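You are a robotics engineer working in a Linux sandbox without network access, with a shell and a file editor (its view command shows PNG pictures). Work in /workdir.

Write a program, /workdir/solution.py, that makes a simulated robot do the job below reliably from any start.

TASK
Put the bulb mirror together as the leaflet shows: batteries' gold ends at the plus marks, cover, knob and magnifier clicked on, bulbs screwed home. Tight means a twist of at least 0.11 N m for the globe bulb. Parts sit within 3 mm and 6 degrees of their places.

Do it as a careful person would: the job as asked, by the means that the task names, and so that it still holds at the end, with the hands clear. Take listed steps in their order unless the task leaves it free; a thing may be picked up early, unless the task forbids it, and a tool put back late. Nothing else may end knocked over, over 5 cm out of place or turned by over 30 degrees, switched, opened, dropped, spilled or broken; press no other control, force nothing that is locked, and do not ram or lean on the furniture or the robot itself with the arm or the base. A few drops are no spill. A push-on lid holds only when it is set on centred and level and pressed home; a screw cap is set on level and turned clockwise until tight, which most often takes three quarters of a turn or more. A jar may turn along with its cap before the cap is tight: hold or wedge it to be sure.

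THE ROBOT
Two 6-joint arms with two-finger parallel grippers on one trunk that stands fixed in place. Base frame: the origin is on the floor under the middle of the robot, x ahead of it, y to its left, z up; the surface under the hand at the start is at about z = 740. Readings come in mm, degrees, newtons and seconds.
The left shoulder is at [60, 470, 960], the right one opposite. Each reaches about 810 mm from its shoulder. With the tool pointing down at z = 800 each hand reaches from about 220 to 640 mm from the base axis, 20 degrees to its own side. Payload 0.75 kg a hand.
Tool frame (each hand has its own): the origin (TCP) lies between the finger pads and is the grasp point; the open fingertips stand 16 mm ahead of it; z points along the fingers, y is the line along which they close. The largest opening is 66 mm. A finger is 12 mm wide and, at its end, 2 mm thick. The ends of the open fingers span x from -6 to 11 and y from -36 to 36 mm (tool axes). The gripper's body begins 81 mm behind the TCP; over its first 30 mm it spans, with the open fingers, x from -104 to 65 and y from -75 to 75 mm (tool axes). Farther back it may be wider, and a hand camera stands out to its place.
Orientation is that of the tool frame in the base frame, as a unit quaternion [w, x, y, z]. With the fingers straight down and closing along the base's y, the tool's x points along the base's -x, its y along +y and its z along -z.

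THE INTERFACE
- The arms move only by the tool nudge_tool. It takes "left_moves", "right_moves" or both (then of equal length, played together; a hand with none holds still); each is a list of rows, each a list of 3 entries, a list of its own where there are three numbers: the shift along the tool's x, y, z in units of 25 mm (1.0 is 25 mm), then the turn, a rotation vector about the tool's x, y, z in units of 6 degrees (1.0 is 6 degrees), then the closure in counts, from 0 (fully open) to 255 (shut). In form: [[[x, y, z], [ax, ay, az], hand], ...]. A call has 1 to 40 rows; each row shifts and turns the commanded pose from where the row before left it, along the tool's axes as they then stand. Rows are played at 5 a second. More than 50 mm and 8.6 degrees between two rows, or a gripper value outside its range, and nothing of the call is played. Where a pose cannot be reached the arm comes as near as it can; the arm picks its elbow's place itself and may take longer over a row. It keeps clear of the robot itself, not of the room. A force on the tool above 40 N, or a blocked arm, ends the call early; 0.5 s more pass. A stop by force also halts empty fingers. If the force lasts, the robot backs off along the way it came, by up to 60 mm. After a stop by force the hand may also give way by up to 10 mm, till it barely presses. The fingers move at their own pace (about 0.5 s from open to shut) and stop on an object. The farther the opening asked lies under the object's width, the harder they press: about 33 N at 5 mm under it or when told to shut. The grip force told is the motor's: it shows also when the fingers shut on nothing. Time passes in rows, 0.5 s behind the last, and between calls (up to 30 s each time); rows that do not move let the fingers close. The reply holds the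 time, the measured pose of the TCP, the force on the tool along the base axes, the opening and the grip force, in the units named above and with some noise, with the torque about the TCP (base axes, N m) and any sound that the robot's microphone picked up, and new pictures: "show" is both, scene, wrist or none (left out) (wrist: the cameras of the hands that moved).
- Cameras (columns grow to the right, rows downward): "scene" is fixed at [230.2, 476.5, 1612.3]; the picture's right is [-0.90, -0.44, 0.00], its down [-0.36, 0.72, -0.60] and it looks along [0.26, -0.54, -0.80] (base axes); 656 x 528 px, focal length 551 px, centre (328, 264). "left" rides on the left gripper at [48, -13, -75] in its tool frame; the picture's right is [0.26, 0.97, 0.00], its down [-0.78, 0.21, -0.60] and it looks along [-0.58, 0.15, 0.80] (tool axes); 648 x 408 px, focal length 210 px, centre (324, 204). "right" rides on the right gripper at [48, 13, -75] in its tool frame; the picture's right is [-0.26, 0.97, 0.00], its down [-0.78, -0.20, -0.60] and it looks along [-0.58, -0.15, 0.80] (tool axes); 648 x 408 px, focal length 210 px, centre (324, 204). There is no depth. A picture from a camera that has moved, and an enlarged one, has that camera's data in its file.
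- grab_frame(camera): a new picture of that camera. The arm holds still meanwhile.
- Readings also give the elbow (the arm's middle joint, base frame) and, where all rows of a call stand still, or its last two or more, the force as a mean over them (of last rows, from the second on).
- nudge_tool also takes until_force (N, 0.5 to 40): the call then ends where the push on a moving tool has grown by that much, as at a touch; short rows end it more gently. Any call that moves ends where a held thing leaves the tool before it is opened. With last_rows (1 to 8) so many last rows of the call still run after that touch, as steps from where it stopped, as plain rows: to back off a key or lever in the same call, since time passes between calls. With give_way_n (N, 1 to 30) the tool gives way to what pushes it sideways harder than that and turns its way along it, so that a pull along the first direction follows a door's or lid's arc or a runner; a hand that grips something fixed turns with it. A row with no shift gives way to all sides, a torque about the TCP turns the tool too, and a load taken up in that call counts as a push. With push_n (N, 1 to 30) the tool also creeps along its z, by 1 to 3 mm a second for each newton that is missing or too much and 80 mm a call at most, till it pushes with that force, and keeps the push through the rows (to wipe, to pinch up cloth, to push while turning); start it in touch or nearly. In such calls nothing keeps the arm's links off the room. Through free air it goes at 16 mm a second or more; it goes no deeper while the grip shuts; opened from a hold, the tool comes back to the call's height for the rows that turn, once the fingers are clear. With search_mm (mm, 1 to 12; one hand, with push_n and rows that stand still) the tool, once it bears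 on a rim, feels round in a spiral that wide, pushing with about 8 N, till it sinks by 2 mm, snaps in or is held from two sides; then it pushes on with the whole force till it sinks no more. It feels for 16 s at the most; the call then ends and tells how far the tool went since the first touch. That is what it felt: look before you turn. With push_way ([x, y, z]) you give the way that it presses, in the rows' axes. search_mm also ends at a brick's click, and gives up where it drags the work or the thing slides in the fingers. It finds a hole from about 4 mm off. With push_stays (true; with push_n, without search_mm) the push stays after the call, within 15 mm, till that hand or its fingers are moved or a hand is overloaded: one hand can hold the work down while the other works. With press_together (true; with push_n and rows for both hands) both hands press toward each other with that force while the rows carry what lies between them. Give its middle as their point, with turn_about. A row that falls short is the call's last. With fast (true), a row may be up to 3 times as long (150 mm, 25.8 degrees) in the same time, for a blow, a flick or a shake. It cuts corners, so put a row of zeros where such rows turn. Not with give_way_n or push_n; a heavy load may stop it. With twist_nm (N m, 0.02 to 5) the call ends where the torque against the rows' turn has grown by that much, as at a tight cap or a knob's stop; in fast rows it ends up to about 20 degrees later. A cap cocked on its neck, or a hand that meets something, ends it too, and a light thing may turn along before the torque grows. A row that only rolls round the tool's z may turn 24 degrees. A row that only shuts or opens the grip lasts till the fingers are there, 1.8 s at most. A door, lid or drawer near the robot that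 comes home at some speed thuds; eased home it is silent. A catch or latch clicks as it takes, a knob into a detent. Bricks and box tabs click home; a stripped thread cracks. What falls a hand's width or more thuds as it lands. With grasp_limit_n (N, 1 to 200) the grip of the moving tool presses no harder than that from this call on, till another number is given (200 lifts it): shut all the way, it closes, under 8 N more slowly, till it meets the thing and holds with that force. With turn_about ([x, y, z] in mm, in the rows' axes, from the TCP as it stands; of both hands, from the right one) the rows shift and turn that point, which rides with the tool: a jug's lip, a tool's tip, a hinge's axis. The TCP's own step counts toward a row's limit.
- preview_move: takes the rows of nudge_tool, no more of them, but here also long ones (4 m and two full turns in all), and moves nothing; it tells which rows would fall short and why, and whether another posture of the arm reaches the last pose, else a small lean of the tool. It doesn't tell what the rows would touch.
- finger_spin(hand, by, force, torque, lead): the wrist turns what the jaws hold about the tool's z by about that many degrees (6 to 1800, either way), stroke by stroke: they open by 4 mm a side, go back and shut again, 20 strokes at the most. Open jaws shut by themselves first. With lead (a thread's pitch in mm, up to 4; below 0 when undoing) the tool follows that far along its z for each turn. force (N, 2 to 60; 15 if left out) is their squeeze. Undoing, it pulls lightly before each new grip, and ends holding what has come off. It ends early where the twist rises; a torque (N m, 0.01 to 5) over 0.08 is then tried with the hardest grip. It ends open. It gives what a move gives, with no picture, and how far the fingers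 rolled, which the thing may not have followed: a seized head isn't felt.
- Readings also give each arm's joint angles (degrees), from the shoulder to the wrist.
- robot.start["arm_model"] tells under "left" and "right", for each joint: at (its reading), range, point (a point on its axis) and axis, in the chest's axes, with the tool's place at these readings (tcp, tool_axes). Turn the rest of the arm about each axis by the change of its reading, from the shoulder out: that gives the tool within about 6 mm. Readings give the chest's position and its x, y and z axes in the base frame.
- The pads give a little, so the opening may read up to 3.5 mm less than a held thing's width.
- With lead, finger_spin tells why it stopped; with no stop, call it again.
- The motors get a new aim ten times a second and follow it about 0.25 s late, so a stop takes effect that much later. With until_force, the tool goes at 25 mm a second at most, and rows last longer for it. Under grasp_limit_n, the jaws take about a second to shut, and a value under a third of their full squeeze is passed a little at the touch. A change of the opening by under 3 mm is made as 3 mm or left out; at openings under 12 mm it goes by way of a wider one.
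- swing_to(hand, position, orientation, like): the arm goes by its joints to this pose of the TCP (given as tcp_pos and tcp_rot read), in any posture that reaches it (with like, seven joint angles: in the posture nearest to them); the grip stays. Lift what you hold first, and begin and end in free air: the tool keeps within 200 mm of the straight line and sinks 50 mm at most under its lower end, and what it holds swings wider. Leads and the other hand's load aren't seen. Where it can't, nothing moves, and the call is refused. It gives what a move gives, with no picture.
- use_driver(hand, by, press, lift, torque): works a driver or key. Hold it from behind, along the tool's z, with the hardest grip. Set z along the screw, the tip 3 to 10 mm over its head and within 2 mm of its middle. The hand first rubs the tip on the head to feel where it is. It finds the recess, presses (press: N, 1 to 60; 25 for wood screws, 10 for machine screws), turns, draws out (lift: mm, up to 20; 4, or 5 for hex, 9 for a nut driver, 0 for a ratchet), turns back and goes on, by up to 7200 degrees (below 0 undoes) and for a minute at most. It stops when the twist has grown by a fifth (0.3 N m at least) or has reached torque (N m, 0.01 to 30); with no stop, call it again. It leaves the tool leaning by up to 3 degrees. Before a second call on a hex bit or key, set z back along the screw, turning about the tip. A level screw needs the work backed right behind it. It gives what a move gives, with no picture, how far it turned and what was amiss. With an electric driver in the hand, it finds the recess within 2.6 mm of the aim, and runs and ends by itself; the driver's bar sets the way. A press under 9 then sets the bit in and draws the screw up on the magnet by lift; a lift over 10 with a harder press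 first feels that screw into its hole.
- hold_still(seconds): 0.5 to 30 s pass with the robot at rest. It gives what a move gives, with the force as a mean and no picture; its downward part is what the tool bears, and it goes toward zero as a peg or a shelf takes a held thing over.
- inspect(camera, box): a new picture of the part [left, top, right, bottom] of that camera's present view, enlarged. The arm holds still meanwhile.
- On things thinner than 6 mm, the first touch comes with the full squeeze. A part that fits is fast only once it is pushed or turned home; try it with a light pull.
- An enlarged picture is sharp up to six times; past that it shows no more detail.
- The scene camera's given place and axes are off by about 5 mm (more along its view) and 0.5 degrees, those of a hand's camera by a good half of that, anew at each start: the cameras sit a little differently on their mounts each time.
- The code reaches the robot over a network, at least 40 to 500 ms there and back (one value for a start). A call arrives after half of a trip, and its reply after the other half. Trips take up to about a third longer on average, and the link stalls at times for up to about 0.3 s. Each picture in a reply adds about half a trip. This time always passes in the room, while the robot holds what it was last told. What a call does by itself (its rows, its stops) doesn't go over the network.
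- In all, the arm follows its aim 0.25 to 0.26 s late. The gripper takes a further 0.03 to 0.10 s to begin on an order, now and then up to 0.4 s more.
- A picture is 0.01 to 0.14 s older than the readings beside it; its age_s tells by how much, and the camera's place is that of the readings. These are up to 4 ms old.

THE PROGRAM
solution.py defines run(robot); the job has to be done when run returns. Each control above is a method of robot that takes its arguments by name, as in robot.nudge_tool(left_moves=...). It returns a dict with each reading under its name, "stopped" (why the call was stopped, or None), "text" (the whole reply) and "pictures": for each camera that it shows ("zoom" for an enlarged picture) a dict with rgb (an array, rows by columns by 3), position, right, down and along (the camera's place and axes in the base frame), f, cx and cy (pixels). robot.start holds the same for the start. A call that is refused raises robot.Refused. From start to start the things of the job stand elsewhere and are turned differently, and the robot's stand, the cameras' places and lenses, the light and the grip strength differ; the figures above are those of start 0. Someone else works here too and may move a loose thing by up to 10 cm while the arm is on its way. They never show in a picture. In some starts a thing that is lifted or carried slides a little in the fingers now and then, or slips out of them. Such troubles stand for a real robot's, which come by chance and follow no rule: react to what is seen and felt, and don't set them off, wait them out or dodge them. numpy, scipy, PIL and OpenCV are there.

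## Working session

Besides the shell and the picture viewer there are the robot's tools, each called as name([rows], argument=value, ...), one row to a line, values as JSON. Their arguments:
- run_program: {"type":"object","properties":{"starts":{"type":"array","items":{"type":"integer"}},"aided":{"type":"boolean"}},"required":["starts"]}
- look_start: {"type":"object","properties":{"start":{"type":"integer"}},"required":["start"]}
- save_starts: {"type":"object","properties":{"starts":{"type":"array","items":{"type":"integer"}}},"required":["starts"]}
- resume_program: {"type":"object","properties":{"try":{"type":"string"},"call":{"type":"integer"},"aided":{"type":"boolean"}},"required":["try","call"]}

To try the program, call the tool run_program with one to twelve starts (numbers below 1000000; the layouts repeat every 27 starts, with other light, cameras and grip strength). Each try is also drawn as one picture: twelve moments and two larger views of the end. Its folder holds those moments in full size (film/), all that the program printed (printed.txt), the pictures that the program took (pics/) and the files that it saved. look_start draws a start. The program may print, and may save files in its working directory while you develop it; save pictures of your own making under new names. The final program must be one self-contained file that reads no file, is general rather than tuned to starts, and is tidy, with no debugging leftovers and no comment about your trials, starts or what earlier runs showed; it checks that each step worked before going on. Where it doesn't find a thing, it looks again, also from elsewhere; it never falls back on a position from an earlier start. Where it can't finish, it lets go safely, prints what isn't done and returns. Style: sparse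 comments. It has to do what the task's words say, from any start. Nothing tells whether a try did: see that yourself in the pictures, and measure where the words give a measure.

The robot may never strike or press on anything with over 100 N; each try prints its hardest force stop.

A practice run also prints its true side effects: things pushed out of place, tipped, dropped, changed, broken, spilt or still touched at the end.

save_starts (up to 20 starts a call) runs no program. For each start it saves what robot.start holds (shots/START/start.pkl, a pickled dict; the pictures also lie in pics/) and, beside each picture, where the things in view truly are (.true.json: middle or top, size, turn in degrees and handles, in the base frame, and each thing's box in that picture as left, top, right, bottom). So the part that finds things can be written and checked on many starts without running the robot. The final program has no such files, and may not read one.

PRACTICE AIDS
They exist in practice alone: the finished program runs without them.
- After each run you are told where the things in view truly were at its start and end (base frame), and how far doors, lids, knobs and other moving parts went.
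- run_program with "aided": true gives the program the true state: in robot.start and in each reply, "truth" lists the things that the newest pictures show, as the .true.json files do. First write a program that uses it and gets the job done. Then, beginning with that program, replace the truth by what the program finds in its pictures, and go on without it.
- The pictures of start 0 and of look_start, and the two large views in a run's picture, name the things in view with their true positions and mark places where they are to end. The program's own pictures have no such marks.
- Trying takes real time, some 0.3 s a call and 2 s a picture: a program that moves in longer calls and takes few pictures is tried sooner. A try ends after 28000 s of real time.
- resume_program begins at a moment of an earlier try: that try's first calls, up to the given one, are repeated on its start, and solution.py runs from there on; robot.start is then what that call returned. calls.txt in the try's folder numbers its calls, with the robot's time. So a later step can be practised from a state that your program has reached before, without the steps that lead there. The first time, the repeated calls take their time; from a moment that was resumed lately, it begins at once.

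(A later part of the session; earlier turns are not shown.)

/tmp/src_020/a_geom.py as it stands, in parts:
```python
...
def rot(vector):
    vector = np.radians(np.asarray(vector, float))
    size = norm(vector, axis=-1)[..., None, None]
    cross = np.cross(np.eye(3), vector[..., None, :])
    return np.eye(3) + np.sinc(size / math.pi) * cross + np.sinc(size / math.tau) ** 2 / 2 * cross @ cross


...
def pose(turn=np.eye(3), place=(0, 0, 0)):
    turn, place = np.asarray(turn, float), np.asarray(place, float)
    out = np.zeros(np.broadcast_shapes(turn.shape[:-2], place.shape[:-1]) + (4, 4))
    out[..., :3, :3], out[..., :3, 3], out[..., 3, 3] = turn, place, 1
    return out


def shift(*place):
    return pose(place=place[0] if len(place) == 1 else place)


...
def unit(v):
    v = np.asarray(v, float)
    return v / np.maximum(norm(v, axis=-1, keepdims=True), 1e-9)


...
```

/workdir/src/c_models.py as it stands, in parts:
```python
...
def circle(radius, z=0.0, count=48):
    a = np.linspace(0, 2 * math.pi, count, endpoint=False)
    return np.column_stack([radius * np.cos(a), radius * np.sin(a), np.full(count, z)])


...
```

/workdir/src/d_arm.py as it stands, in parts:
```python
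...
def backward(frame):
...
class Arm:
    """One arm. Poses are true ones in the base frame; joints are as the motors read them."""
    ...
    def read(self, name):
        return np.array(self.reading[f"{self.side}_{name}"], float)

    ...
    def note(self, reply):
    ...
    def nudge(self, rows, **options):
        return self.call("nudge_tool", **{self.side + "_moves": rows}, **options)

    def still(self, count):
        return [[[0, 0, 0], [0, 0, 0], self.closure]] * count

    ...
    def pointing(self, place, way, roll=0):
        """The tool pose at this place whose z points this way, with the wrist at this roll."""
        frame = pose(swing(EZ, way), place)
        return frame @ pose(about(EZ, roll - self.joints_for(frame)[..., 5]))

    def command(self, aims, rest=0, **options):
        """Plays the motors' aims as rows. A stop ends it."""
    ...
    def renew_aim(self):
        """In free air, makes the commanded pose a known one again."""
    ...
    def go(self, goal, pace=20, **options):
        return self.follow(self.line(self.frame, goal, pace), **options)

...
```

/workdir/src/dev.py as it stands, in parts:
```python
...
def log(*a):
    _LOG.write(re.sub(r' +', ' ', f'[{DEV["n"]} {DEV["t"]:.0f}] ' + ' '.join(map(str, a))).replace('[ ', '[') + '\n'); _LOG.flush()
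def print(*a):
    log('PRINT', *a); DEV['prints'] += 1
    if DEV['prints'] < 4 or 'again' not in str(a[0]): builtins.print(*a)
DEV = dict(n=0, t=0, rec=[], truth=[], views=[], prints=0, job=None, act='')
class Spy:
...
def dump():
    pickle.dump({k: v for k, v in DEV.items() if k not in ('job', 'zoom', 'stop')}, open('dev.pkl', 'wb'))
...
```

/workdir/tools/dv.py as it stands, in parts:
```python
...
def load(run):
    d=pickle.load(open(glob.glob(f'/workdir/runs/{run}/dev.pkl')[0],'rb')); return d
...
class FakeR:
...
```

```bash
cd /workdir && cat src/dev.py tools/dv.py tools/dig.py; cat build.sh
```

```text
# ---- development harness (not part of the final program)
import pickle, time, traceback, sys, builtins
np.set_printoptions(precision=1, suppress=True, linewidth=220)
_LOG = open('log.txt', 'w')
def log(*a):
    _LOG.write(re.sub(r' +', ' ', f'[{DEV["n"]} {DEV["t"]:.0f}] ' + ' '.join(map(str, a))).replace('[ ', '[') + '\n'); _LOG.flush()
def print(*a):
    log('PRINT', *a); DEV['prints'] += 1
    if DEV['prints'] < 4 or 'again' not in str(a[0]): builtins.print(*a)
DEV = dict(n=0, t=0, rec=[], truth=[], views=[], prints=0, job=None, act='')
class Spy:
    def __init__(s, robot): s.start = robot.start; DEV['truth'] = robot.start.get('truth', [])
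    @property
    def Refused(s): return _ROBOT.Refused
    def __getattr__(s, name):
        if name.startswith('__'): raise AttributeError(name)
        def f(**k):
            try: r = getattr(_ROBOT, name)(**k)
            finally: DEV['n'] += 1
            DEV['t'] = r.get('time_s', DEV['t'])
            if r.get('truth') and r.get('pictures'): DEV['truth'] = r['truth']
            DEV['rec'].append((DEV['n'], name, k, {a: b for a, b in r.items() if a not in ('pictures', 'truth')}))
            extra = [l for l in r.get('text', '').split('\n') if not l.startswith(('left_', 'right_', 'time_s', 'chest', 'left joints', 'right joints', 'stops so far')) and name not in ('inspect', 'grab_frame')]
            if extra and any(extra): log(' text:', name, ' | '.join(extra).replace('; the commanded pose is now the measured one', '')[:260])
            return r
        return f
def keep(tag, view, **more):
    DEV['views'].append(dict(tag=tag, act=DEV['act'], n=DEV['n'], rgb=cv2.imencode('.png', view.raw)[1], frame=view.frame.copy(), f=view.f, centre=view.centre, balance=view.balance,
        free=cv2.imencode('.png', (view.free * 255).astype('u1'))[1], tool=getattr(view, 'tool', None), side=view.arm.side if getattr(view, 'arm', None) else 'scene',
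        width=view.arm.width if getattr(view, 'arm', None) else None, truth=DEV['truth'], **more))
def dump():
    pickle.dump({k: v for k, v in DEV.items() if k not in ('job', 'zoom', 'stop')}, open('dev.pkl', 'wb'))
def truth(name): return [t for t in DEV['truth'] if name == t['name']]
TRUE_NAME = dict(battery='battery', cover='battery cover', knob='dimmer knob', magnifier='round magnifier', bulb='globe bulb')
def true_miss(kind, T):
    c = apply(T, {BULB: (0, 0, -11.5), COVER: (0, 0, -3), KNOB: (0, 0, -2), MAGNIFIER: (0, 0, -4)}.get(kind, (0, 0, 0)))
    t = min(truth(TRUE_NAME[kind.name]), key=lambda t: norm(t['centre'] - c), default=None)
    return 'no truth' if t is None else f"true-est {t['centre'] - c} tilt {t['tilt']}/{angle(T[:3, 2], EZ):.0f}"
def wrap_method(cls, name):
    def deco(f):
        orig = getattr(cls, name); setattr(cls, name, lambda self, *a, **k: f(orig, self, *a, **k))
    return deco
@wrap_method(Rig, 'fit_mirror')
def _(orig, self, view, *a, **k):
    before = self.mirror.copy(); frame0 = view.frame.copy()
    out = orig(self, view, *a, **k); t = truth('bulb mirror')
    log(' mirror', view.arm.side[0] if view.arm else 'scene', 'share %.2f hits %d' % (view.fit.share, view.fit.hits), 'innov', step_of(inv(before) @ view.fit.pose),
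        'M', self.state[42:], 'true', [*t[0]['centre'][:2], t[0]['yaw']] if t else '')
    keep('mirror', view, mirror=self.mirror if out is None else out, fit=view.fit.pose, share=view.fit.share, frame0=frame0)
    return out
@wrap_method(Rig, 'zoom')
def _(orig, self, *a, **k):
    DEV['zoom'] = v = orig(self, *a, **k); return v
@wrap_method(Job, 'close_fit')
def _(orig, self, arm, kind, guess, slack, *a, **k):
    fit, tool = orig(self, arm, kind, guess, slack, *a, **k); v = DEV.pop('zoom')
    keep('part', v, kind=kind.name, guess=guess, slack=slack, fit=fit.pose, share=fit.share, held=bool(arm.load))
    log(' fit', kind.name, 'held' if arm.load else '', 'share %.2f hits %d' % (fit.share, fit.hits), 'change', step_of(inv(guess) @ fit.pose), true_miss(kind, fit.pose))
    return fit, tool
@wrap_method(Bench, 'observe')
def _(orig, self, view, *a, **k):
    keep('observe', view, mirror=self.rig.mirror); orig(self, view, *a, **k)
    log(' loose', ' '.join(f'{p.kind.name[:2]}({p.place[0]:.0f},{p.place[1]:.0f})' for p in self.loose))
@wrap_method(Planner, 'pickup')
def _(orig, self, seat, parts, arms, *a):
    r = orig(self, seat, parts, arms, *a)
    if not a: log(' pickup', seat.name, 'cost %.1f' % r[0], r[1].side, r[2].place, 'tilt %.0f' % angle(r[3][:3, 2], -EZ), 'q', r[1].joints_for(r[3]).round())
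    return r
def status(arm, ref, tag='', point=(0, 0, 0)):
    log(' ' + tag, 'off', apply(arm.frame, point) - apply(ref, point), 'F', arm.read('wrist_force'), 'w', arm.width)
@wrap_method(Arm, 'bear')
def _(orig, self, frame, point, force, **k):
    DEV['seat_z'] = z = apply(self.frame, point)[2]; r = orig(self, frame, point, force, **k); DEV.setdefault('bears', []).append((self.side, self.aim, self.q, self.read('wrist_force'), self.read('wrist_torque'), force, self.aim_known)); status(self, frame, f'bear{force} from z {z:.1f}', point); return r
@wrap_method(Arm, 'settle')
def _(orig, self, goal, point=(0, 0, 0), *a, **k):
    n = DEV['n']; orig(self, goal, point, *a, **k)
    if DEV['act'] != 'screw_home': status(self, goal, f'settle x{DEV["n"] - n} z {apply(goal, point)[2]:.1f} elbow {self.q[2]:.0f} tilt {angle(goal[:3, 2], -EZ):.0f}', point)
@wrap_method(Arm, 'roll')
def _(orig, self, degrees, *a, **k):
    q = self.q[5]; r = orig(self, degrees, *a, **k)
    if 'twist_nm' in k: log(' rolled %.0f of %.0f' % (self.q[5] - q, degrees), 'twist %.2f' % (-self.read('wrist_torque') @ self.frame[:3, 2]), 'g', self.read('finger_force'), 'tilt %.0f' % angle(self.frame[:3, 2], -EZ))
    return r
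@wrap_method(Job, 'view_load')
def _(orig, self, arm, *a):
    before = arm.load.pose.copy(); orig(self, arm, *a)
    if arm.load.kind is BULB: log(' cap', 'score %.2f' % DEV['cap'], 'change', step_of(before @ inv(arm.load.pose))[:3], true_miss(BULB, arm.frame @ arm.load.pose))
_aim_cap = aim_cap
def aim_cap(*a):
    r = _aim_cap(*a); DEV['cap'] = r[1]; return r
for _name in ('find_mirror', 'calibrate', 'survey', 'search_round', 'roll_out', 'pull_mirror', 'fetch', 'lay_down', 'insert', 'press_home', 'screw_home'):
    @wrap_method(Job, _name)
    def _(orig, self, *a, _name=_name, **k):
        DEV['act'] = _name
        log(_name.upper(), *[getattr(x, 'name', None) or getattr(x, 'side', None) or (x if np.shape(x) == (3,) and _name == 'pull_mirror' else '') for x in a if not isinstance(x, list)])
        return orig(self, *a, **k)
class _P(pickle.Pickler):
    def persistent_id(self, o):
        if isinstance(o, Kind): return ('kind', o.name)
        if isinstance(o, type) and o.__name__ in ('Job', 'Rig', 'Arm', 'Bench', 'Planner', 'Part', 'Seat', 'Spy'): return ('class', o.__name__)
        if isinstance(o, Spy): return ('spy', '')
class _U(pickle.Unpickler):
    def persistent_load(self, p):
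        return {k.name: k for k in KINDS}[p[1]] if p[0] == 'kind' else _SPY if p[0] == 'spy' else globals()[p[1]]
def _shallow(o): return dict(cls=type(o).__name__, d=o.__dict__)
_P.reducer_override = lambda self, o: (object.__new__, (type(o),), o.__dict__) if type(o).__name__ in ('Job', 'Rig', 'Arm', 'Bench', 'Planner', 'Part', 'Seat') else NotImplemented
@wrap_method(Job, 'advance')
def _(orig, self, step):
    for arm in self.arms: arm.reading = {k: v for k, v in arm.reading.items() if k not in ('pictures', 'truth')}
    with open(f'ck_{DEV["n"]}.pkl', 'wb') as f: _P(f).dump(self)
    if DEV.get('stop') and DEV['stop'](self): raise KeyboardInterrupt
    return orig(self, step)
def dev_run(robot, resume=None, stop=None, patch=None):
    global _ROBOT, _SPY
    _ROBOT, _SPY = robot, Spy(robot); DEV['stop'] = stop
    try:
        if resume:
            _SPY.start = pickle.load(open(f'/workdir/runs/{resume[0]}/start.pkl', 'rb'))
            job = _U(open(f'/workdir/runs/{resume[0]}/ck_{resume[1]}.pkl', 'rb')).load(); DEV['n'] = resume[1]
            job.rig.left.errors, job.rig.right.errors = job.rig.state[Rig.LEFT], job.rig.state[Rig.RIGHT]
        else: job = Job(_SPY)
        for arm in job.arms: arm.__dict__.setdefault('lost_at', None)
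        for seat in job.bench.seats: seat.__dict__.setdefault('misses', 0)
        pickle.dump(_SPY.start, open('start.pkl', 'wb'))
        if patch: patch(job)
        job.work()
    except KeyboardInterrupt: log('STOPPED')
    except Exception: log(traceback.format_exc()); builtins.print(traceback.format_exc())
    DEV['stop'] = None; log('END'); dump()
import pickle,glob,sys,time
for f in sorted(glob.glob('/workdir/src/[a-w]_*.py')): exec(compile(open(f).read(),f,'exec'))
np.set_printoptions(precision=2,suppress=True,linewidth=200)
def load(run):
    d=pickle.load(open(glob.glob(f'/workdir/runs/{run}/dev.pkl')[0],'rb')); return d
def mk(e):
    v=View(dict(rgb=cv2.imdecode(e['rgb'],1),f=e['f'],cx=e['centre'][0]+.5,cy=e['centre'][1]+.5),e['frame'],e['balance'])
    v.free=(cv2.imdecode(e['free'],0)/255).astype('f4'); v.tool=e['tool']; v.e=e; return v
def canvas(v,scale=1,dim=True):
    im=v.raw.copy()
    if dim: im[v.free==0]=im[v.free==0]//2+np.array([0,0,50],'u1')
    return cv2.resize(im,None,fx=scale,fy=scale,interpolation=cv2.INTER_CUBIC)
def dots(im,v,P,col=(255,0,255),scale=1,r=12):
    for u,s in zip(v.project(P),v.sees(P)):
        if s: cv2.circle(im,tuple((((u+.5)*scale-.5)*16).astype(int)),r,col,-1,16,4)
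def draw(im,v,model,T,col=(255,0,255),scale=1):
    for P,W,st in model(v,T):
        if len(P): dots(im,v,P,col,scale)
    return im
def crop(im,v,p,mm,size=260,scale=1):
    u=(v.project(np.array(p,float))+.5)*scale; r=mm*v.f/max(v.depth(np.array(p,float)),20)*scale; k=size/(2*r)
    return cv2.warpAffine(im,np.array([[k,0,size/2-k*u[0]],[0,k,size/2-k*u[1]]]),(size,size),flags=cv2.INTER_CUBIC)
def label(im,t):
    im=np.ascontiguousarray(im); cv2.putText(im,str(t),(3,12),0,.42,(0,0,0),3); cv2.putText(im,str(t),(3,12),0,.42,(255,255,0),1); return im
def sheet(ims,cols,out='/tmp/a.png',scale=1):
    h=max(i.shape[0] for i in ims); w=max(i.shape[1] for i in ims); M=np.zeros((h*((len(ims)+cols-1)//cols),w*cols,3),'u1')
    for k,i in enumerate(ims): M[k//cols*h:k//cols*h+i.shape[0],k%cols*w:k%cols*w+i.shape[1]]=i
    if scale!=1: M=cv2.resize(M,None,fx=scale,fy=scale,interpolation=cv2.INTER_AREA)
    cv2.imwrite(out,M[...,::-1])
STARTS16=(1,2,3,4,7,8,11,13,16,19,22,25)
def true_pose(t):
    c=np.array(t['centre'],float); n=t['name']
    if n=='battery': return 'battery',flat(*c,t['yaw'])
    if n=='battery cover': return 'cover',flat(*c,t['yaw'])@shift(0,0,3)
    if n=='dimmer knob': return 'knob',flat(*c,0)@shift(0,0,2)
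    if n=='round magnifier': return 'magnifier',flat(*c,0)@shift(0,0,4)
    return None,None
NAME={'battery':BATTERY,'battery cover':COVER,'dimmer knob':KNOB,'round magnifier':MAGNIFIER,'globe bulb':BULB}
def centre_of(kind,T): return apply(T,{BULB:(0,0,-11.5),COVER:(0,0,-3),KNOB:(0,0,-2),MAGNIFIER:(0,0,-4)}.get(kind,(0,0,0)))
class FakeR:
    class Refused(Exception): pass
    def __init__(s,k): s.start=pickle.load(open(f'/workdir/shots/{k%27}/start.pkl','rb'))
def relief_pic(b,scale=1):
    r=b.relief(); im=cv2.applyColorMap((255*np.clip((r.close-735)/200,0,1)**.5).astype('u1'),cv2.COLORMAP_TURBO)[...,::-1].copy()
    im[int((b.edge-200)/2.5)]=255
    return np.ascontiguousarray(im[::-1,::-1])
class _U(pickle.Unpickler):
    def persistent_load(self, p):
        return {k.name: k for k in KINDS}[p[1]] if p[0] == 'kind' else self.r if p[0] == 'spy' else globals()[p[1]]
def cks(run): return sorted(int(f.split('_')[-1][:-4]) for f in glob.glob(f'/workdir/runs/{run}/ck_*'))
def ck(run,n):
    n=max(k for k in cks(run) if k<=n); u=_U(open(f'/workdir/runs/{run}/ck_{n}.pkl','rb')); u.r=FakeR(0); u.r.start=pickle.load(open(f'/workdir/runs/{run}/start.pkl','rb'))
    job=u.load(); job.rig.left.errors, job.rig.right.errors = job.rig.state[Rig.LEFT], job.rig.state[Rig.RIGHT]; return job
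import sys,re,glob,collections
for d in sorted(glob.glob(f'/workdir/runs/{sys.argv[1]}_start*'),key=lambda d:int(d.split('start')[-1])):
    if len(sys.argv)>2 and d.split('start')[-1] not in sys.argv[2:]: continue
    L=open(d+'/log.txt').read().split('\n'); act=''; out=[]; c=collections.Counter()
    for l in L:
        m=re.match(r'\[(\d+) (\d+)\] (.*)',l)
        if not m: continue
        n,t,x=m.groups()
        if re.match('[A-Z_]{4,}',x) and not x.startswith('PRINT'): act=x.split('[')[0].strip().lower(); c[x.split()[0]]+=1
        if x.startswith('PRINT') and 'again' in x:
            out.append(f"{n}:{act[:6]}:"+x[6:].replace('; trying again','').replace('the mirror is not where it was','M?').replace('the ','').replace('hand ','')[:44])
    print(d.split('/')[-1],'pull',c['PULL_MIRROR'],'lay',c['LAY_DOWN'],'|',' | '.join(out))
#!/bin/bash
# usage: build.sh dev ['resume=("018_start0",98), stop=lambda job: ...'] | exp [name] | final
cd /workdir
case $1 in
 exp) cat src/[a-w]_*.py src/dev.py src/${2:-exp}.py > solution.py;;
 dev) (cat src/[a-w]_*.py src/dev.py; printf 'def run(robot):\n    dev_run(robot, %s)\n' "$2") > solution.py;;
 final) cat src/[a-w]_*.py > solution.py;;
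esac
python -c "import ast;ast.parse(open('solution.py').read())"
```

```bash
cd /workdir && grep -n "cover" runs/022_start1/log.txt | head -5; grep -n "INSERT.*cover\|PRESS_HOME cover" runs/022_start1/log.txt; awk '/INSERT (left|right) cover/{f=1} f' runs/022_start1/log.txt | grep -v " loose\| mirror [lr]" | head -70 | cut -c1-230
```

```text
251:[344 1013] FETCH cover
252:[344 1013] pickup cover cost 1.1 left [440.5 198.1 757.8] tilt 8 q [-33. 49. 98. -8. 46. 62.]
254:[348 1027] fit cover share 0.91 hits 146 change [-0.1 -0.1 -0.1 0.1 -0. 1.1] true-est [1.1 1.9 -0.3] tilt 0/0
255:[348 1027] pickup cover cost 1.1 left [439.9 199.1 759.3] tilt 8 q [-33. 49. 98. -8. 46. 62.]
257:[357 1042] fit cover held share 0.81 hits 95 change [-0.1 0.9 0. -0.4 0. 0.6] true-est [1.4 1.9 -0.2] tilt 2/1
258:[357 1042] INSERT left cover
265:[369 1064] INSERT left cover
271:[383 1086] PRESS_HOME cover
282:[397 1108] PRESS_HOME cover
[357 1042] INSERT left cover
[359 1047] fit cover held share 0.94 hits 111 change [0.3 -0.6 -0. -0.1 -0.3 -0.9] true-est [3.3 1. 0.3] tilt 2/1
[365 1057] settle x5 z 800.0 elbow 128 tilt 8 off [0.1 0.2 -2.2] F [2. -0.9 1.3] w 28.1
[367 1060] bear6 from z 790.1 off [2.3 -1.6 -0.2] F [0.7 -1.2 9.7] w 28.1
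[368 1062] bear9 from z 789.9 off [2.3 -1.2 -0. ] F [2. -6.8 13.2] w 28.1
[369 1064] PRINT cover did not enter; trying again
[369 1064] INSERT left cover
[371 1066] fit cover held share 0.89 hits 108 change [0.7 0.1 -0.1 0.1 -0.6 0.1] true-est [2.5 1.2 0.2] tilt 0/1
[377 1076] settle x5 z 800.0 elbow 128 tilt 7 off [-0.7 2. -2.3] F [-2. 2.9 1. ] w 28.1
[379 1080] bear6 from z 781.3 off [-0.4 -1.3 -0.5] F [-0.5 -0.2 8.7] w 28.1
[380 1081] bear12 from z 780.7 off [-0.5 -1.3 -0.3] F [0.1 -2.6 14.2] w 28.1
[383 1086] PRESS_HOME cover
[386 1091] settle x1 z 797.5 elbow 130 tilt 7 off [-0.5 0.4 0.5] F [1.1 -1.1 1.6] w 0.0
[388 1094] bear10 from z 790.3 off [0. -0.9 -0.2] F [-1. 0.8 13.7] w 0.0
[389 1096] bear17 from z 790.0 off [0. -0.8 -0. ] F [-1.4 -2.3 21.7] w 0.0
[390 1098] bear23 from z 790.0 off [0.2 -0.7 -0.1] F [2.2 -5.8 29. ] w 0.0
[391 1099] bear28 from z 790.0 off [0.1 -0.8 -0.1] F [3.8 -9. 37.4] w 0.0
[392 1101] text: nudge_tool stopped in row 2 (left hand): the force on the tool passed its limit at 44 N (the readings are from after the stop)
[392 1101] bear33 from z 789.9 off [-0.1 -1.2 0.7] F [1.8 0.4 1.3] w 0.0
[397 1108] fit cover share 0.99 hits 158 change [0.5 1.6 -0.6 2.8 0.7 -0.5] true-est [2.6 0.5 0.5] tilt 1/2
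[397 1108] PRINT cover did not click; trying again
[397 1108] PRESS_HOME cover
[401 1116] settle x2 z 797.5 elbow 129 tilt 7 off [-1.3 2.6 -2.5] F [-1.2 -0.5 0.8] w 0.0
[403 1119] bear10 from z 790.6 off [1.3 -0.6 -0.3] F [-1.1 0.5 12.3] w 0.0
[404 1121] bear17 from z 790.3 off [1.4 -0.4 -0.2] F [2.1 -4.4 20.1] w 0.0
[405 1122] bear23 from z 790.1 off [1.4 -0.2 -0. ] F [2.1 -4.1 24.5] w 0.0
[406 1124] bear28 from z 790.1 off [1.5 -0.2 -0.1] F [3.2 -5.5 33. ] w 0.0
[407 1125] text: nudge_tool stopped in row 2 (left hand): the force on the tool passed its limit at 43 N (the readings are from after the stop)
[407 1125] bear33 from z 790.0 off [0.7 -1. 0.8] F [-0.4 1.1 0.6] w 0.0
[412 1133] fit cover share 1.00 hits 160 change [1.1 1.5 -0.6 2.4 0.8 -0.3] true-est [2.6 1.2 0.3] tilt 1/2
[412 1133] PRINT cover does not sit right; trying again
[412 1133] FETCH cover
[412 1133] pickup cover cost 95.3 left [301.3 -44.3 781.7] tilt 12 q [-63. 60. 124. -6. 55. 32.]
[412 1133] PRINT the cover cannot be reached; trying again
[412 1133] FETCH cover
[412 1133] SURVEY cover
[425 1189] SEARCH_ROUND left 
[428 1204] SEARCH_ROUND right 
[432 1222] pickup cover cost 94.7 left [301.3 -44.7 780.4] tilt 24 q [-61. 55. 111. -18. 38. 44.]
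[432 1222] PRINT the cover cannot be reached; trying again
[432 1222] FETCH cover
[432 1222] SURVEY cover
[445 1291] SEARCH_ROUND left 
[448 1304] SEARCH_ROUND right 
[452 1323] PRINT no cover was found; trying again
[452 1323] FETCH cover
[452 1323] SURVEY cover
[465 1383] SEARCH_ROUND left 
[468 1396] SEARCH_ROUND right 
[471 1414] PRINT no cover was found; trying again
[471 1414] FETCH cover
[471 1414] SURVEY cover
[484 1465] SEARCH_ROUND left 
[487 1478] SEARCH_ROUND right 
[490 1496] pickup cover cost 95.3 left [300.7 -43.6 780.8] tilt 12 q [-63. 60. 124. -6. 55. 32.]
[490 1496] PRINT the cover cannot be reached; trying again
[490 1496] FETCH cover
[490 1496] SURVEY cover
[503 1556] SEARCH_ROUND left 
[505 1565] SEARCH_ROUND right 
[508 1579] pickup cover cost -1.4 right [360.8 -115. 780. ] tilt 20 q [56. 57. 117. -13. 74. 149.]
[511 1585] fit cover share 0.06 hits 9 change [0.6 -1.3 -0. 0.6 1.8 -1.9] true-est [-55.1 71.3 3.8] tilt 1/1
[511 1585] PRINT the cover is not where it was; trying again
[511 1585] FETCH cover
[511 1585] SURVEY cover
[524 1643] SEARCH_ROUND left 
[526 1652] pickup cover cost 94.3 left [301.8 -44.6 781.9] tilt 24 q [-60. 54. 111. -18. 39. 44.]
[526 1652] PRINT the cover cannot be reached; trying again
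[526 1652] FETCH cover
[526 1652] SURVEY cover
```

```bash
cd /workdir && cat tools/ins.py; python tools/ins.py 020 cover 2>&1 | cut -c1-260 | head -50
```

```text
import sys,re,glob
SEAT=dict(battery=776,cover=780,knob=776.5,magnifier=781,bulb=775)
rows=[]
for d in sorted(glob.glob(f'/workdir/runs/{sys.argv[1]}_start*'),key=lambda d:int(d.split('start')[-1])):
    cur=None; s=d.split('start')[-1]; act=''
    for l in open(d+'/log.txt'):
        m=re.match(r'\[(\d+) (\d+)\] (.*)',l)
        if not m: continue
        n,t,x=m.groups()
        if re.match('[A-Z_]{4,}',x) and not x.startswith('PRINT'):
            act=x.split()[0]
            if act=='INSERT':
                kind=[k for k in SEAT if k in x][0]; cur=dict(kind=kind,s=f'{s}/{n}{x[7].upper()}',o=[]); rows.append(cur)
            elif act=='PRESS_HOME' and cur: cur['o'].append('|P')
            elif act in('FETCH',): cur=None
            continue
        if not cur or act not in('INSERT','PRESS_HOME'): continue
        if m:=re.search(r'settle x(\d+) z \S+ elbow (\d+) tilt (\d+) off \[(\S+) (\S+)',x):
            if act=='INSERT': cur['o'].append(f'e{m[2]} t{m[3]} m{(float(m[4])**2+float(m[5])**2)**.5:.1f}')
        elif m:=re.search(r'bear(\d+) from z (\S+) off \[(\S+) (\S+) (\S+) ?\]',x):
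            if act=='INSERT': cur['o'].append(f'{float(m[2])-SEAT[cur["kind"]]:.1f}>{float(m[2])+float(m[5])-SEAT[cur["kind"]]:.1f}')
            else: cur['o'].append(m[1])
        elif 'snap' in x: cur['o'].append('SNAP')
        elif x.startswith('PRINT'): cur['o'].append('!'+x[6:].replace('; trying again','')[-14:])
        elif 'text' in x and 'stopped' in x: cur['o'].append('stop')
        elif 'text' in x: cur['o'].append('"'+x[18:60]+'"')
for kind in sys.argv[2:]:
    print(kind)
    for r in rows:
        if r['kind']==kind and len(r['o'])>1: print(' ',r['s'],' '.join(r['o'])[:150])
cover
  0/119L e131 t12 m0.6 -0.2>-0.3 -0.4>-0.7 SNAP |P
  2/158L e126 t4 m0.6 3.5>3.1 3.1>2.4 |P 8 14 19 24 ! did not click |P 8 14 19 24 ! did not click |P 8 14 19 24 ! did not click |P 8 14 19 24 ! did not click |
  3/132L e133 t19 m0.3 1.0>-0.2 -0.2>-1.1 |P SNAP 8
  4/158R e97 t27 m0.3 0.9>0.5 0.5>0.1 |P SNAP 8
  6/123L e126 t12 m0.6 SNAP 0.3>-1.0 |P
  7/145L e122 t8 m0.7 1.0>0.6 SNAP 0.6>-0.6 |P
  8/162R e61 t40 m0.2 1.1>0.3 0.3>0.3 |P 8 14 19 SNAP 24
  9/136L e122 t12 m0.9 SNAP 0.7>-0.3 |P
  10/158L e131 t16 m1.3 SNAP 0.7>-0.5 |P
  11/140R e77 t19 m0.4 0.8>0.6 0.6>0.3 |P 8 14 SNAP 19
  12/265R e76 t15 m0.8 0.1>0.0 0.1>-0.2 |P 8 14 19 SNAP 24
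```

```bash
cd /workdir && ls runs | tail -30 | tr '\n' ' '; cat > tools/joints.py <<'EOF'
exec(open('/workdir/tools/dv.py').read())
import os
def series(run):
    d=load(run); r=FakeR(0); r.start=pickle.load(open(f'/workdir/runs/{run}/start.pkl','rb'))
    arms={s:Arm(r,s) for s in('left','right')}; cmd={s:None for s in arms}; out=[]; t0={s:0 for s in arms}
    acts={}
    for l in open(f'/workdir/runs/{run}/log.txt'):
        m=re.match(r'\[(\d+) (\d+)\] ([A-Z_]{4,})',l)
        if m and m[3]!='PRINT': acts[int(m[1])]=m[3]
    act=''
    for n,name,k,rep in d['rec']:
        act=acts.get(n-1,act)
        side=k.get('hand') or ('left' if 'left_moves' in k else 'right' if 'right_moves' in k else None)
        if side is None or f'{side}_tcp_pos' not in rep: continue
        arm=arms[side]; q0=arm.q.copy(); arm.note(rep); traj=None
        if name=='swing_to':
            w,*xyz=k['orientation']; cmd[side]=pose(Rotation.from_quat([*xyz,w]).as_matrix(),np.array(k['position'])-arm.shoulder)
            traj=backward(cmd[side])[None]
        elif name=='nudge_tool' and cmd[side] is not None:
            T=[cmd[side]]
            for a,b,c in k[side+'_moves']: T.append(T[-1]@pose(rot(6*np.array(b)),25*np.array(a)))
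            cmd[side]=T[-1]; traj=backward(np.array(T))
        if rep['stopped'] or 'out of reach' in rep['text']: cmd[side]=None; traj=None
        if traj is not None: out.append(dict(n=n,side=side,name=name,act=act,t=rep['time_s'],dt=rep['time_s']-t0[side],traj=traj,q0=q0,q=arm.q.copy(),F=arm.read('wrist_force'),w=arm.width,g=float(arm.read('finger_force')),k={a:b for a,b in k.items() if 'moves' not in a}))
        t0[side]=rep['time_s']
    return out
if __name__=='__main__':
    S={os.path.basename(f):series(os.path.basename(f)) for f in glob.glob('/workdir/runs/02[02]_start*')}
    pickle.dump(S,open('/workdir/tools/joints.pkl','wb')); print({k:len(v) for k,v in S.items()})
EOF
time python tools/joints.py
cat > /tmp/j1.py <<'EOF'
exec(open('/workdir/tools/dv.py').read())
S=pickle.load(open('/workdir/tools/joints.pkl','rb'))
for e in S['022_start1']:
    if 358<=e['n']<=380: print(e['n'],'%.1f'%e['dt'],len(e['traj'])-1,'daim',e['traj'][-1]-e['traj'][0],'dq',e['q']-e['q0'],'aim-q',e['traj'][-1]-e['q'])
EOF
python /tmp/j1.py | sed 's/  */ /g'
```

```text
016_start13 016_start16 016_start19 016_start2 016_start22 016_start25 016_start3 016_start4 016_start7 016_start8 017_start0 018_start0 019_start0 019_start7 019_start8 020_start0 020_start10 020_start11 020_start12 020_start2 020_start3 020_start4 020_start5 020_start6 020_start7 020_start8 020_start9 021_start0 022_start1 022_start16 Traceback (most recent call last):
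  File "/workdir/tools/joints.py", line 28, in <module>
    S={os.path.basename(f):series(os.path.basename(f)) for f in glob.glob('/workdir/runs/02[02]_start*')}
                           ~~~~~~^^^^^^^^^^^^^^^^^^^^^
  File "/workdir/tools/joints.py", line 4, in series
    d=load(run); r=FakeR(0); r.start=pickle.load(open(f'/workdir/runs/{run}/start.pkl','rb'))
  File "<string>", line 5, in load
EOFError: Ran out of input

real	0m25.711s
user	0m24.249s
sys	0m0.482s
Traceback (most recent call last):
  File "/tmp/j1.py", line 2, in <module>
    S=pickle.load(open('/workdir/tools/joints.pkl','rb'))
                  ~~~~^^^^^^^^^^^^^^^^^^^^^^^^^^^^^^^^^^
FileNotFoundError: [Errno 2] No such file or directory: '/workdir/tools/joints.pkl'
```

```bash
cd /workdir && ls -la runs/02[02]_start*/dev.pkl | awk '{print $5,$9}' | tr '\n' ' '; sed -i "s#for f in glob.glob('/workdir/runs/02\[02\]_start\*')}#for f in glob.glob('/workdir/runs/02[0-9]_start*') if os.path.exists(f+'/dev.pkl') and os.path.getsize(f+'/dev.pkl')>1000}#" tools/joints.py; time python tools/joints.py;  python /tmp/j1.py | sed 's/  */ /g'
```

```text
40420119 runs/020_start0/dev.pkl 52281314 runs/020_start10/dev.pkl 69182024 runs/020_start11/dev.pkl 147163755 runs/020_start12/dev.pkl 23450470 runs/020_start2/dev.pkl 41684297 runs/020_start3/dev.pkl 63748661 runs/020_start4/dev.pkl 33470131 runs/020_start5/dev.pkl 47209751 runs/020_start6/dev.pkl 70691743 runs/020_start7/dev.pkl 135196361 runs/020_start8/dev.pkl 55478205 runs/020_start9/dev.pkl 97877076 runs/022_start1/dev.pkl 64689898 runs/022_start16/dev.pkl Traceback (most recent call last):
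  File "/workdir/tools/joints.py", line 28, in <module>
    S={os.path.basename(f):series(os.path.basename(f)) for f in glob.glob('/workdir/runs/02[0-9]_start*') if os.path.exists(f+'/dev.pkl') and os.path.getsize(f+'/dev.pkl')>1000}
                           ~~~~~~^^^^^^^^^^^^^^^^^^^^^
  File "/workdir/tools/joints.py", line 4, in series
    d=load(run); r=FakeR(0); r.start=pickle.load(open(f'/workdir/runs/{run}/start.pkl','rb'))
  File "<string>", line 5, in load
EOFError: Ran out of input

real	0m23.809s
user	0m23.340s
sys	0m0.181s
Traceback (most recent call last):
  File "/tmp/j1.py", line 2, in <module>
    S=pickle.load(open('/workdir/tools/joints.pkl','rb'))
                  ~~~~^^^^^^^^^^^^^^^^^^^^^^^^^^^^^^^^^^
FileNotFoundError: [Errno 2] No such file or directory: '/workdir/tools/joints.pkl'
```

```bash
cd /workdir && python - <<'EOF'
s=open('tools/joints.py').read()
s=s[:s.index("if __name__")]+'''if __name__=='__main__':
    S={}
    for f in sorted(glob.glob(f'/workdir/runs/{sys.argv[1]}_start*')):
        try: S[os.path.basename(f)]=series(os.path.basename(f))
        except (EOFError,FileNotFoundError) as e: print(f,type(e))
    pickle.dump(S,open('/workdir/tools/joints.pkl','wb')); print({k:len(v) for k,v in S.items()})
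'''
open('tools/joints.py','w').write(s)
EOF
time python tools/joints.py '02[02]';  python /tmp/j1.py | sed 's/  */ /g'; df -h /workdir | tail -1
```

```text
/workdir/runs/020_start3 <class 'EOFError'>
/workdir/runs/020_start4 <class 'EOFError'>
/workdir/runs/020_start8 <class 'EOFError'>
{'020_start0': 547, '020_start10': 576, '020_start11': 604, '020_start12': 953, '020_start2': 266, '020_start5': 145, '020_start6': 552, '020_start7': 562, '020_start9': 566, '022_start1': 562, '022_start16': 616}
358 4.4 12 daim [-30.37 13.53 31.95 4.66 18.32 -32.35] dq [-29.92 12.37 32.99 4.59 18.86 -32.09] aim-q [-0.42 -1.5 -0.8 -0.07 -0.43 -0.43]
360 3.5 5 daim [-0.34 4.03 -2.21 -0.86 -6.06 0.56] dq [-0.36 3.11 -2.54 -0.71 -6.06 0.07] aim-q [-0.4 -0.58 -0.48 -0.22 -0.43 0.07]
361 1.3 1 daim [-0. 0.43 0.78 0.62 -0.61 -0.5 ] dq [-0.15 0.64 0.27 0.55 -0.24 -0.36] aim-q [-0.25 -0.79 0.03 -0.15 -0.8 -0.07]
362 1.3 1 daim [ 0.22 -2.57 -0.96 -0.64 -0.16 0.55] dq [-0.05 0.18 0.08 -0.15 -0.17 0.01] aim-q [ 0.02 -3.54 -1.02 -0.64 -0.78 0.46]
363 1.2 1 daim [ 0. -0.27 -0.09 -0.06 -0.08 -0.37] dq [ 0.02 -0.36 -0.35 -0.29 -0.33 0.22] aim-q [ 0. -3.45 -0.76 -0.41 -0.54 -0.13]
364 1.3 1 daim [ 0. -0.11 1.05 0.57 0.84 -0.13] dq [-0.04 -0.44 0.12 0.33 0.25 -0.03] aim-q [ 0.04 -3.12 0.18 -0.18 0.05 -0.23]
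365 1.2 1 daim [ 0. 2.76 -1.05 -0.51 -0.77 -0.05] dq [ 0.04 0.18 -0.63 -0.18 -0.83 -0.34] aim-q [-0. -0.54 -0.25 -0.51 0.11 0.07]
366 2.5 7 daim [-0. 1.84 0.51 -0.1 -2.06 0.77] dq [ 0.16 1.09 0.49 -0.26 -1.15 0.63] aim-q [-0.16 0.2 -0.22 -0.35 -0.81 0.2 ]
367 1.3 1 daim [-0. 0.07 -0.5 0.59 1.61 -0.5 ] dq [ 0.01 -0.01 -0.02 0.08 0.28 -0.36] aim-q [-0.17 0.28 -0.7 0.16 0.52 0.06]
368 1.3 1 daim [-0. 0.42 -0.17 0.02 0.05 0. ] dq [-0.02 -0.01 -0.02 0.1 0.08 -0.22] aim-q [-0.15 0.71 -0.86 0.09 0.5 0.28]
369 2.0 5 daim [ 0.15 -6.09 2.49 -0.05 2.68 -0.59] dq [ 0.04 -2.16 1.27 0.03 3.23 -0.11] aim-q [-0.04 -3.22 0.37 0.01 -0.05 -0.19]
370 2.7 7 daim [ 0.4 -4.08 -2.34 0.06 2.98 0.91] dq [ 0.31 -4.01 -1.35 0.25 3.21 0.66] aim-q [ 0.05 -3.28 -0.62 -0.19 -0.28 0.05]
372 3.6 6 daim [-0.99 6.86 -0.7 0.69 -5.07 -0.57] dq [-0.8 4.26 -0.85 0.55 -4.84 -0.75] aim-q [-0.14 -0.67 -0.47 -0.05 -0.51 0.23]
373 1.3 1 daim [ 0.23 0.43 -0.18 0.05 -0.62 -0.44] dq [ 0.03 0.63 -0.01 0.25 -0.61 -0.3 ] aim-q [ 0.06 -0.87 -0.64 -0.25 -0.51 0.09]
374 1.3 1 daim [ 0. -2.68 -0.05 -0.5 -0.09 0.48] dq [ 0.02 -0.01 -0.13 -0.31 -0.2 -0. ] aim-q [ 0.04 -3.54 -0.57 -0.44 -0.4 0.57]
375 1.1 1 daim [-0. -0.14 0.88 0.5 0.38 0.07] dq [-0.04 -0.15 0.65 0.31 0.45 0.14] aim-q [ 0.08 -3.53 -0.34 -0.25 -0.47 0.51]
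376 1.4 1 daim [ 0. -0.07 -0.88 -0.47 -0.37 -0.48] dq [-0.01 -0.26 -0.55 -0.2 -0.43 -0.17] aim-q [ 0.09 -3.34 -0.67 -0.52 -0.42 0.19]
377 1.2 1 daim [ 0.19 2.75 -0.04 0.47 0.37 0.49] dq [ 0.04 0.26 -0.2 0.22 0.29 0.28] aim-q [ 0.25 -0.85 -0.52 -0.27 -0.33 0.41]
378 2.4 7 daim [-0.19 1.77 -0.48 -0.57 -2.75 -0.34] dq [ 0.03 1.7 -0.16 -0.65 -2.49 0.04] aim-q [ 0.03 -0.78 -0.84 -0.18 -0.59 0.02]
379 1.2 1 daim [-0. 1.1 0.17 0.54 0.68 -0.01] dq [-0.02 -0.01 -0.14 0.15 -0.25 -0.08] aim-q [ 0.05 0.34 -0.53 0.2 0.33 0.09]
380 1.2 1 daim [-0. 0.86 -0.34 0.04 0.08 0. ] dq [ 0.02 0.18 0.31 -0.06 0.35 0.04] aim-q [ 0.03 1.03 -1.17 0.3 0.06 0.06]
/dev/vda        252G  5.2G   76G   7% /
real	1m12.348s
user	1m10.054s
sys	0m0.804s
```

```bash
cd /workdir && cat > /tmp/j2.py <<'EOF'
exec(open('/workdir/tools/dv.py').read())
S=pickle.load(open('/workdir/tools/joints.pkl','rb'))
# tail: motion in a call that does not move, after a moving call
rows=[]
for run,L in S.items():
    last={}
    for e in L:
        p=last.get(e['side']); last[e['side']]=e
        if p is None or e['n']!=p['n']+1 or e['name']!='nudge_tool' or p['name']!='nudge_tool': continue
        if abs(e['traj'][-1]-e['traj'][0]).max()>1e-3 or e['g']>1 or p['g']>1 or e['w']<5 or p['w']<5: continue
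        if len(p['traj'])<2: continue
        d=p['traj'][-1]-p['traj'][-2]
        if abs(d).max()<1e-3: continue
        rows.append((d,p['q']-p['q0'],e['q']-e['q0'],len(p['traj'])-1,e['dt']))
d=np.array([r[0] for r in rows]); m=np.array([r[1] for r in rows]); tail=np.array([r[2] for r in rows]); n=np.array([r[3] for r in rows])
print(len(rows),'dt',np.median([r[4] for r in rows]))
for j in range(6):
    print('joint',j,end=': ')
    for lo,hi in((0,.1),(.1,.3),(.3,.6),(.6,1.5),(1.5,5)):
        s=(abs(m[:,j])>=lo)&(abs(m[:,j])<hi)&(n==1)
        if s.sum()>3: t=tail[s,j]*np.sign(m[s,j]); print(f'[{lo}-{hi}] n{s.sum()} {t.mean():.2f}±{t.std():.2f}',end='  ')
    s=(abs(m[:,j])>.5)&(n>1); t=tail[s,j]*np.sign(m[s,j]); print(f' long n{s.sum()} {t.mean():.2f}±{t.std():.2f}')
# noise: two still calls in a row
rows=[]
for run,L in S.items():
    for p,e in zip(L,L[1:]):
        if e['side']==p['side'] and e['name']==p['name']=='nudge_tool' and all(abs(x['traj'][-1]-x['traj'][0]).max()<1e-3 and x['g']<1 for x in(p,e)): rows.append(e['q']-e['q0'])
print(len(rows),np.std(rows,0))
EOF
python /tmp/j2.py
```

```text
71 dt 1.3000000000000114
joint 0:  long n4 0.04±0.03
joint 1:  long n71 0.12±0.10
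joint 2:  long n49 0.06±0.13
joint 3:  long n44 0.09±0.33
joint 4:  long n68 0.07±0.19
joint 5:  long n49 0.07±0.36
5 [0.06 0.05 0.14 0.12 0.17 0.15]
```

```bash
cd /workdir && cat src/exp.py | head -8; cat > src/exp.py <<'EOF'
def run(robot):
    global _ROBOT, _SPY
    _ROBOT, _SPY = robot, Spy(robot)
    pickle.dump(_SPY.start, open('start.pkl', 'wb'))
    arm = Arm(_SPY, 'left'); out = []
    def rec(tag): out.append((tag, DEV['t'], arm.aim.copy(), arm.q.copy(), arm.read('joint angles'), arm.read('tcp_pos'), arm.read('wrist_force')))
    arm.renew_aim()
    for place in ([310, -30, 900], [420, 200, 900]):
        goal = arm.pointing(place, unit([0.05, -0.1, -1]), 30)
        arm.go(shift(0, 0, 40) @ goal, learn=False); arm.go(goal, learn=False); rec('long')
        for _ in range(5): arm.nudge(arm.still(1)); rec('still')
        step = np.array([.1, .2, .1, .1, .1, .1])
        for sign in (-1, 1):
            for _ in range(22): arm.command([arm.aim + sign * step]); rec(f'step{sign}')
        for _ in range(3): arm.nudge(arm.still(1)); rec('still')
    pickle.dump(out, open('steps.pkl', 'wb'))
EOF
./build.sh exp
```

```text
def run(robot):
    global _ROBOT
    _ROBOT = robot; rig = Rig(Spy(robot)); arm = rig.right
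    eye = np.array(robot.start['pictures']['scene']['position'])
    relief = Relief([], np.full(GROUND.shape[:2], 880, 'f4'))
    rig.left.travel(rig.parking_place(rig.left), relief)
    p = np.array([470, -120, 990.]); ray = unit(p - eye)
    z = unit(np.array([0.5, 0.6, -0.6]) - ray * (ray @ [0.5, 0.6, -0.6]))
```

run_program(starts=[1])

```text
start 1: the program ran to its end; ended at 144 s after 109 calls; force stops 0; side effects: none; picture: runs/023_start1/film.png
truly, at the start (base frame, mm): bulb mirror middle [523.0, -117.0, 762.0], turned -88.0 degrees; battery middle [341.0, 103.0, 747.0], turned 105.0 degrees; battery middle [488.0, 329.0, 747.0], turned -24.0 degrees; battery cover middle [441.0, 201.0, 756.0], turned -88.0 degrees; dimmer knob middle [463.0, -359.0, 753.0], turned -36.0 degrees; round magnifier middle [436.0, -557.0, 750.0], turned -30.0 degrees; globe bulb middle [754.0, 319.0, 755.0], turned -142.0 degrees; globe bulb middle [608.0, 217.0, 765.0], turned 13.0 degrees; globe bulb middle [577.0, 60.0, 755.0], turned -92.0 degrees; globe bulb middle [508.0, -345.0, 760.0], turned -154.0 degrees; globe bulb middle [477.0, -421.0, 760.0], turned -144.0 degrees; globe bulb middle [647.0, -609.0, 755.0], turned 68.0 degrees; battery tray middle [536.0, 204.0, 749.0], turned -88.0 degrees; bulb tray middle [501.0, -413.0, 749.0], turned -90.0 degrees
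truly, at the end (base frame, mm): bulb mirror middle [523.0, -117.0, 762.0], turned -88.0 degrees; battery middle [341.0, 103.0, 747.0], turned 105.0 degrees; battery middle [488.0, 329.0, 747.0], turned -24.0 degrees; battery cover middle [441.0, 201.0, 756.0], turned -88.0 degrees; dimmer knob middle [463.0, -359.0, 753.0], turned -36.0 degrees; round magnifier middle [436.0, -557.0, 750.0], turned -30.0 degrees; globe bulb middle [754.0, 319.0, 755.0], turned -142.0 degrees; globe bulb middle [608.0, 217.0, 765.0], turned 13.0 degrees; globe bulb middle [577.0, 60.0, 755.0], turned -92.0 degrees; globe bulb middle [508.0, -345.0, 760.0], turned -154.0 degrees; globe bulb middle [477.0, -421.0, 760.0], turned -144.0 degrees; globe bulb middle [647.0, -609.0, 755.0], turned 68.0 degrees; battery tray middle [536.0, 204.0, 749.0], turned -88.0 degrees; wash tub middle [690.0, 520.0, 785.0], turned -90.0 degrees; blue pyjama top middle [693.0, 529.0, 776.0], its own corners (two of the hem, then the upper outer ends) [[614.0, 525.0, 745.0], [686.0, 533.0, 745.0], [742.0, 431.0, 745.0], [638.0, 606.0, 745.0]], the middle of its top edge [777.0, 506.0, 749.0], 20% lying open; bulb tray middle [501.0, -413.0, 749.0], turned -90.0 degrees
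```

```bash
cd /workdir && cat > /tmp/j3.py <<'EOF'
exec(open('/workdir/tools/dv.py').read())
O=pickle.load(open('/workdir/runs/023_start1/steps.pkl','rb'))
W=1300;H=250; im=np.full((H*6,W,3),255,'u1')
for half in(0,1):
    o=O[half*53:half*53+53]; aim=np.array([e[2] for e in o]); q=np.array([e[3] for e in o]); ja=np.array([e[4] for e in o])
    jj=ja[:,[0,1,3,4,5,6]]
    for j in range(6):
        def P(v,col,th=1):
            pts=np.column_stack([20+half*650+np.arange(53)*11.5,H*j+40-(v-aim[0,j]-(1.0 if j==1 else 0))*(38 if j==1 else 75)]).astype('i4'); cv2.polylines(im,[pts],False,col,th,16)
            for p in pts: cv2.circle(im,tuple(map(int,p)),2,col,-1)
        P(aim[:,j],(0,0,0)); P(q[:,j],(0,0,255))
        s=np.sign(np.corrcoef(jj[:,j],q[:,j])[0,1]); v=s*jj[:,j]; v=v-v.mean()+q[:,j].mean(); P(v,(255,0,0))
        print(half,j,'q vs reading sd %.3f'%(v-q[:,j]).std(),'lag down %.2f±%.2f'%((q-aim)[18:28,j].mean(),(q-aim)[18:28,j].std()),'up %.2f±%.2f'%((q-aim)[44:50,j].mean(),(q-aim)[44:50,j].std()), 'q',q[0,j].round())
cv2.imwrite('/tmp/a.png',cv2.resize(im,None,fx=.75,fy=.75,interpolation=cv2.INTER_AREA))
EOF
python /tmp/j3.py
```

```text
0 0 q vs reading sd 0.040 lag down 0.12±0.03 up -0.11±0.06 q -63.0
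0 1 q vs reading sd 0.055 lag down 2.88±0.10 up 0.48±0.13 q 52.0
0 2 q vs reading sd 0.094 lag down -0.01±0.20 up -0.45±0.10 q 132.0
0 3 q vs reading sd 0.091 lag down 0.37±0.16 up -0.10±0.09 q 0.0
0 4 q vs reading sd 0.092 lag down -0.06±0.25 up -0.12±0.08 q 74.0
0 5 q vs reading sd 0.078 lag down 0.02±0.13 up -0.16±0.11 q 30.0
1 0 q vs reading sd 0.052 lag down 0.11±0.10 up -0.19±0.07 q -36.0
1 1 q vs reading sd 0.046 lag down 2.33±0.12 up 0.21±0.13 q 31.0
1 2 q vs reading sd 0.069 lag down -0.13±0.09 up -0.70±0.10 q 97.0
1 3 q vs reading sd 0.094 lag down 0.22±0.26 up 0.01±0.10 q -3.0
1 4 q vs reading sd 0.082 lag down -0.11±0.14 up -0.37±0.18 q 60.0
1 5 q vs reading sd 0.103 lag down 0.08±0.21 up -0.00±0.13 q 30.0
```

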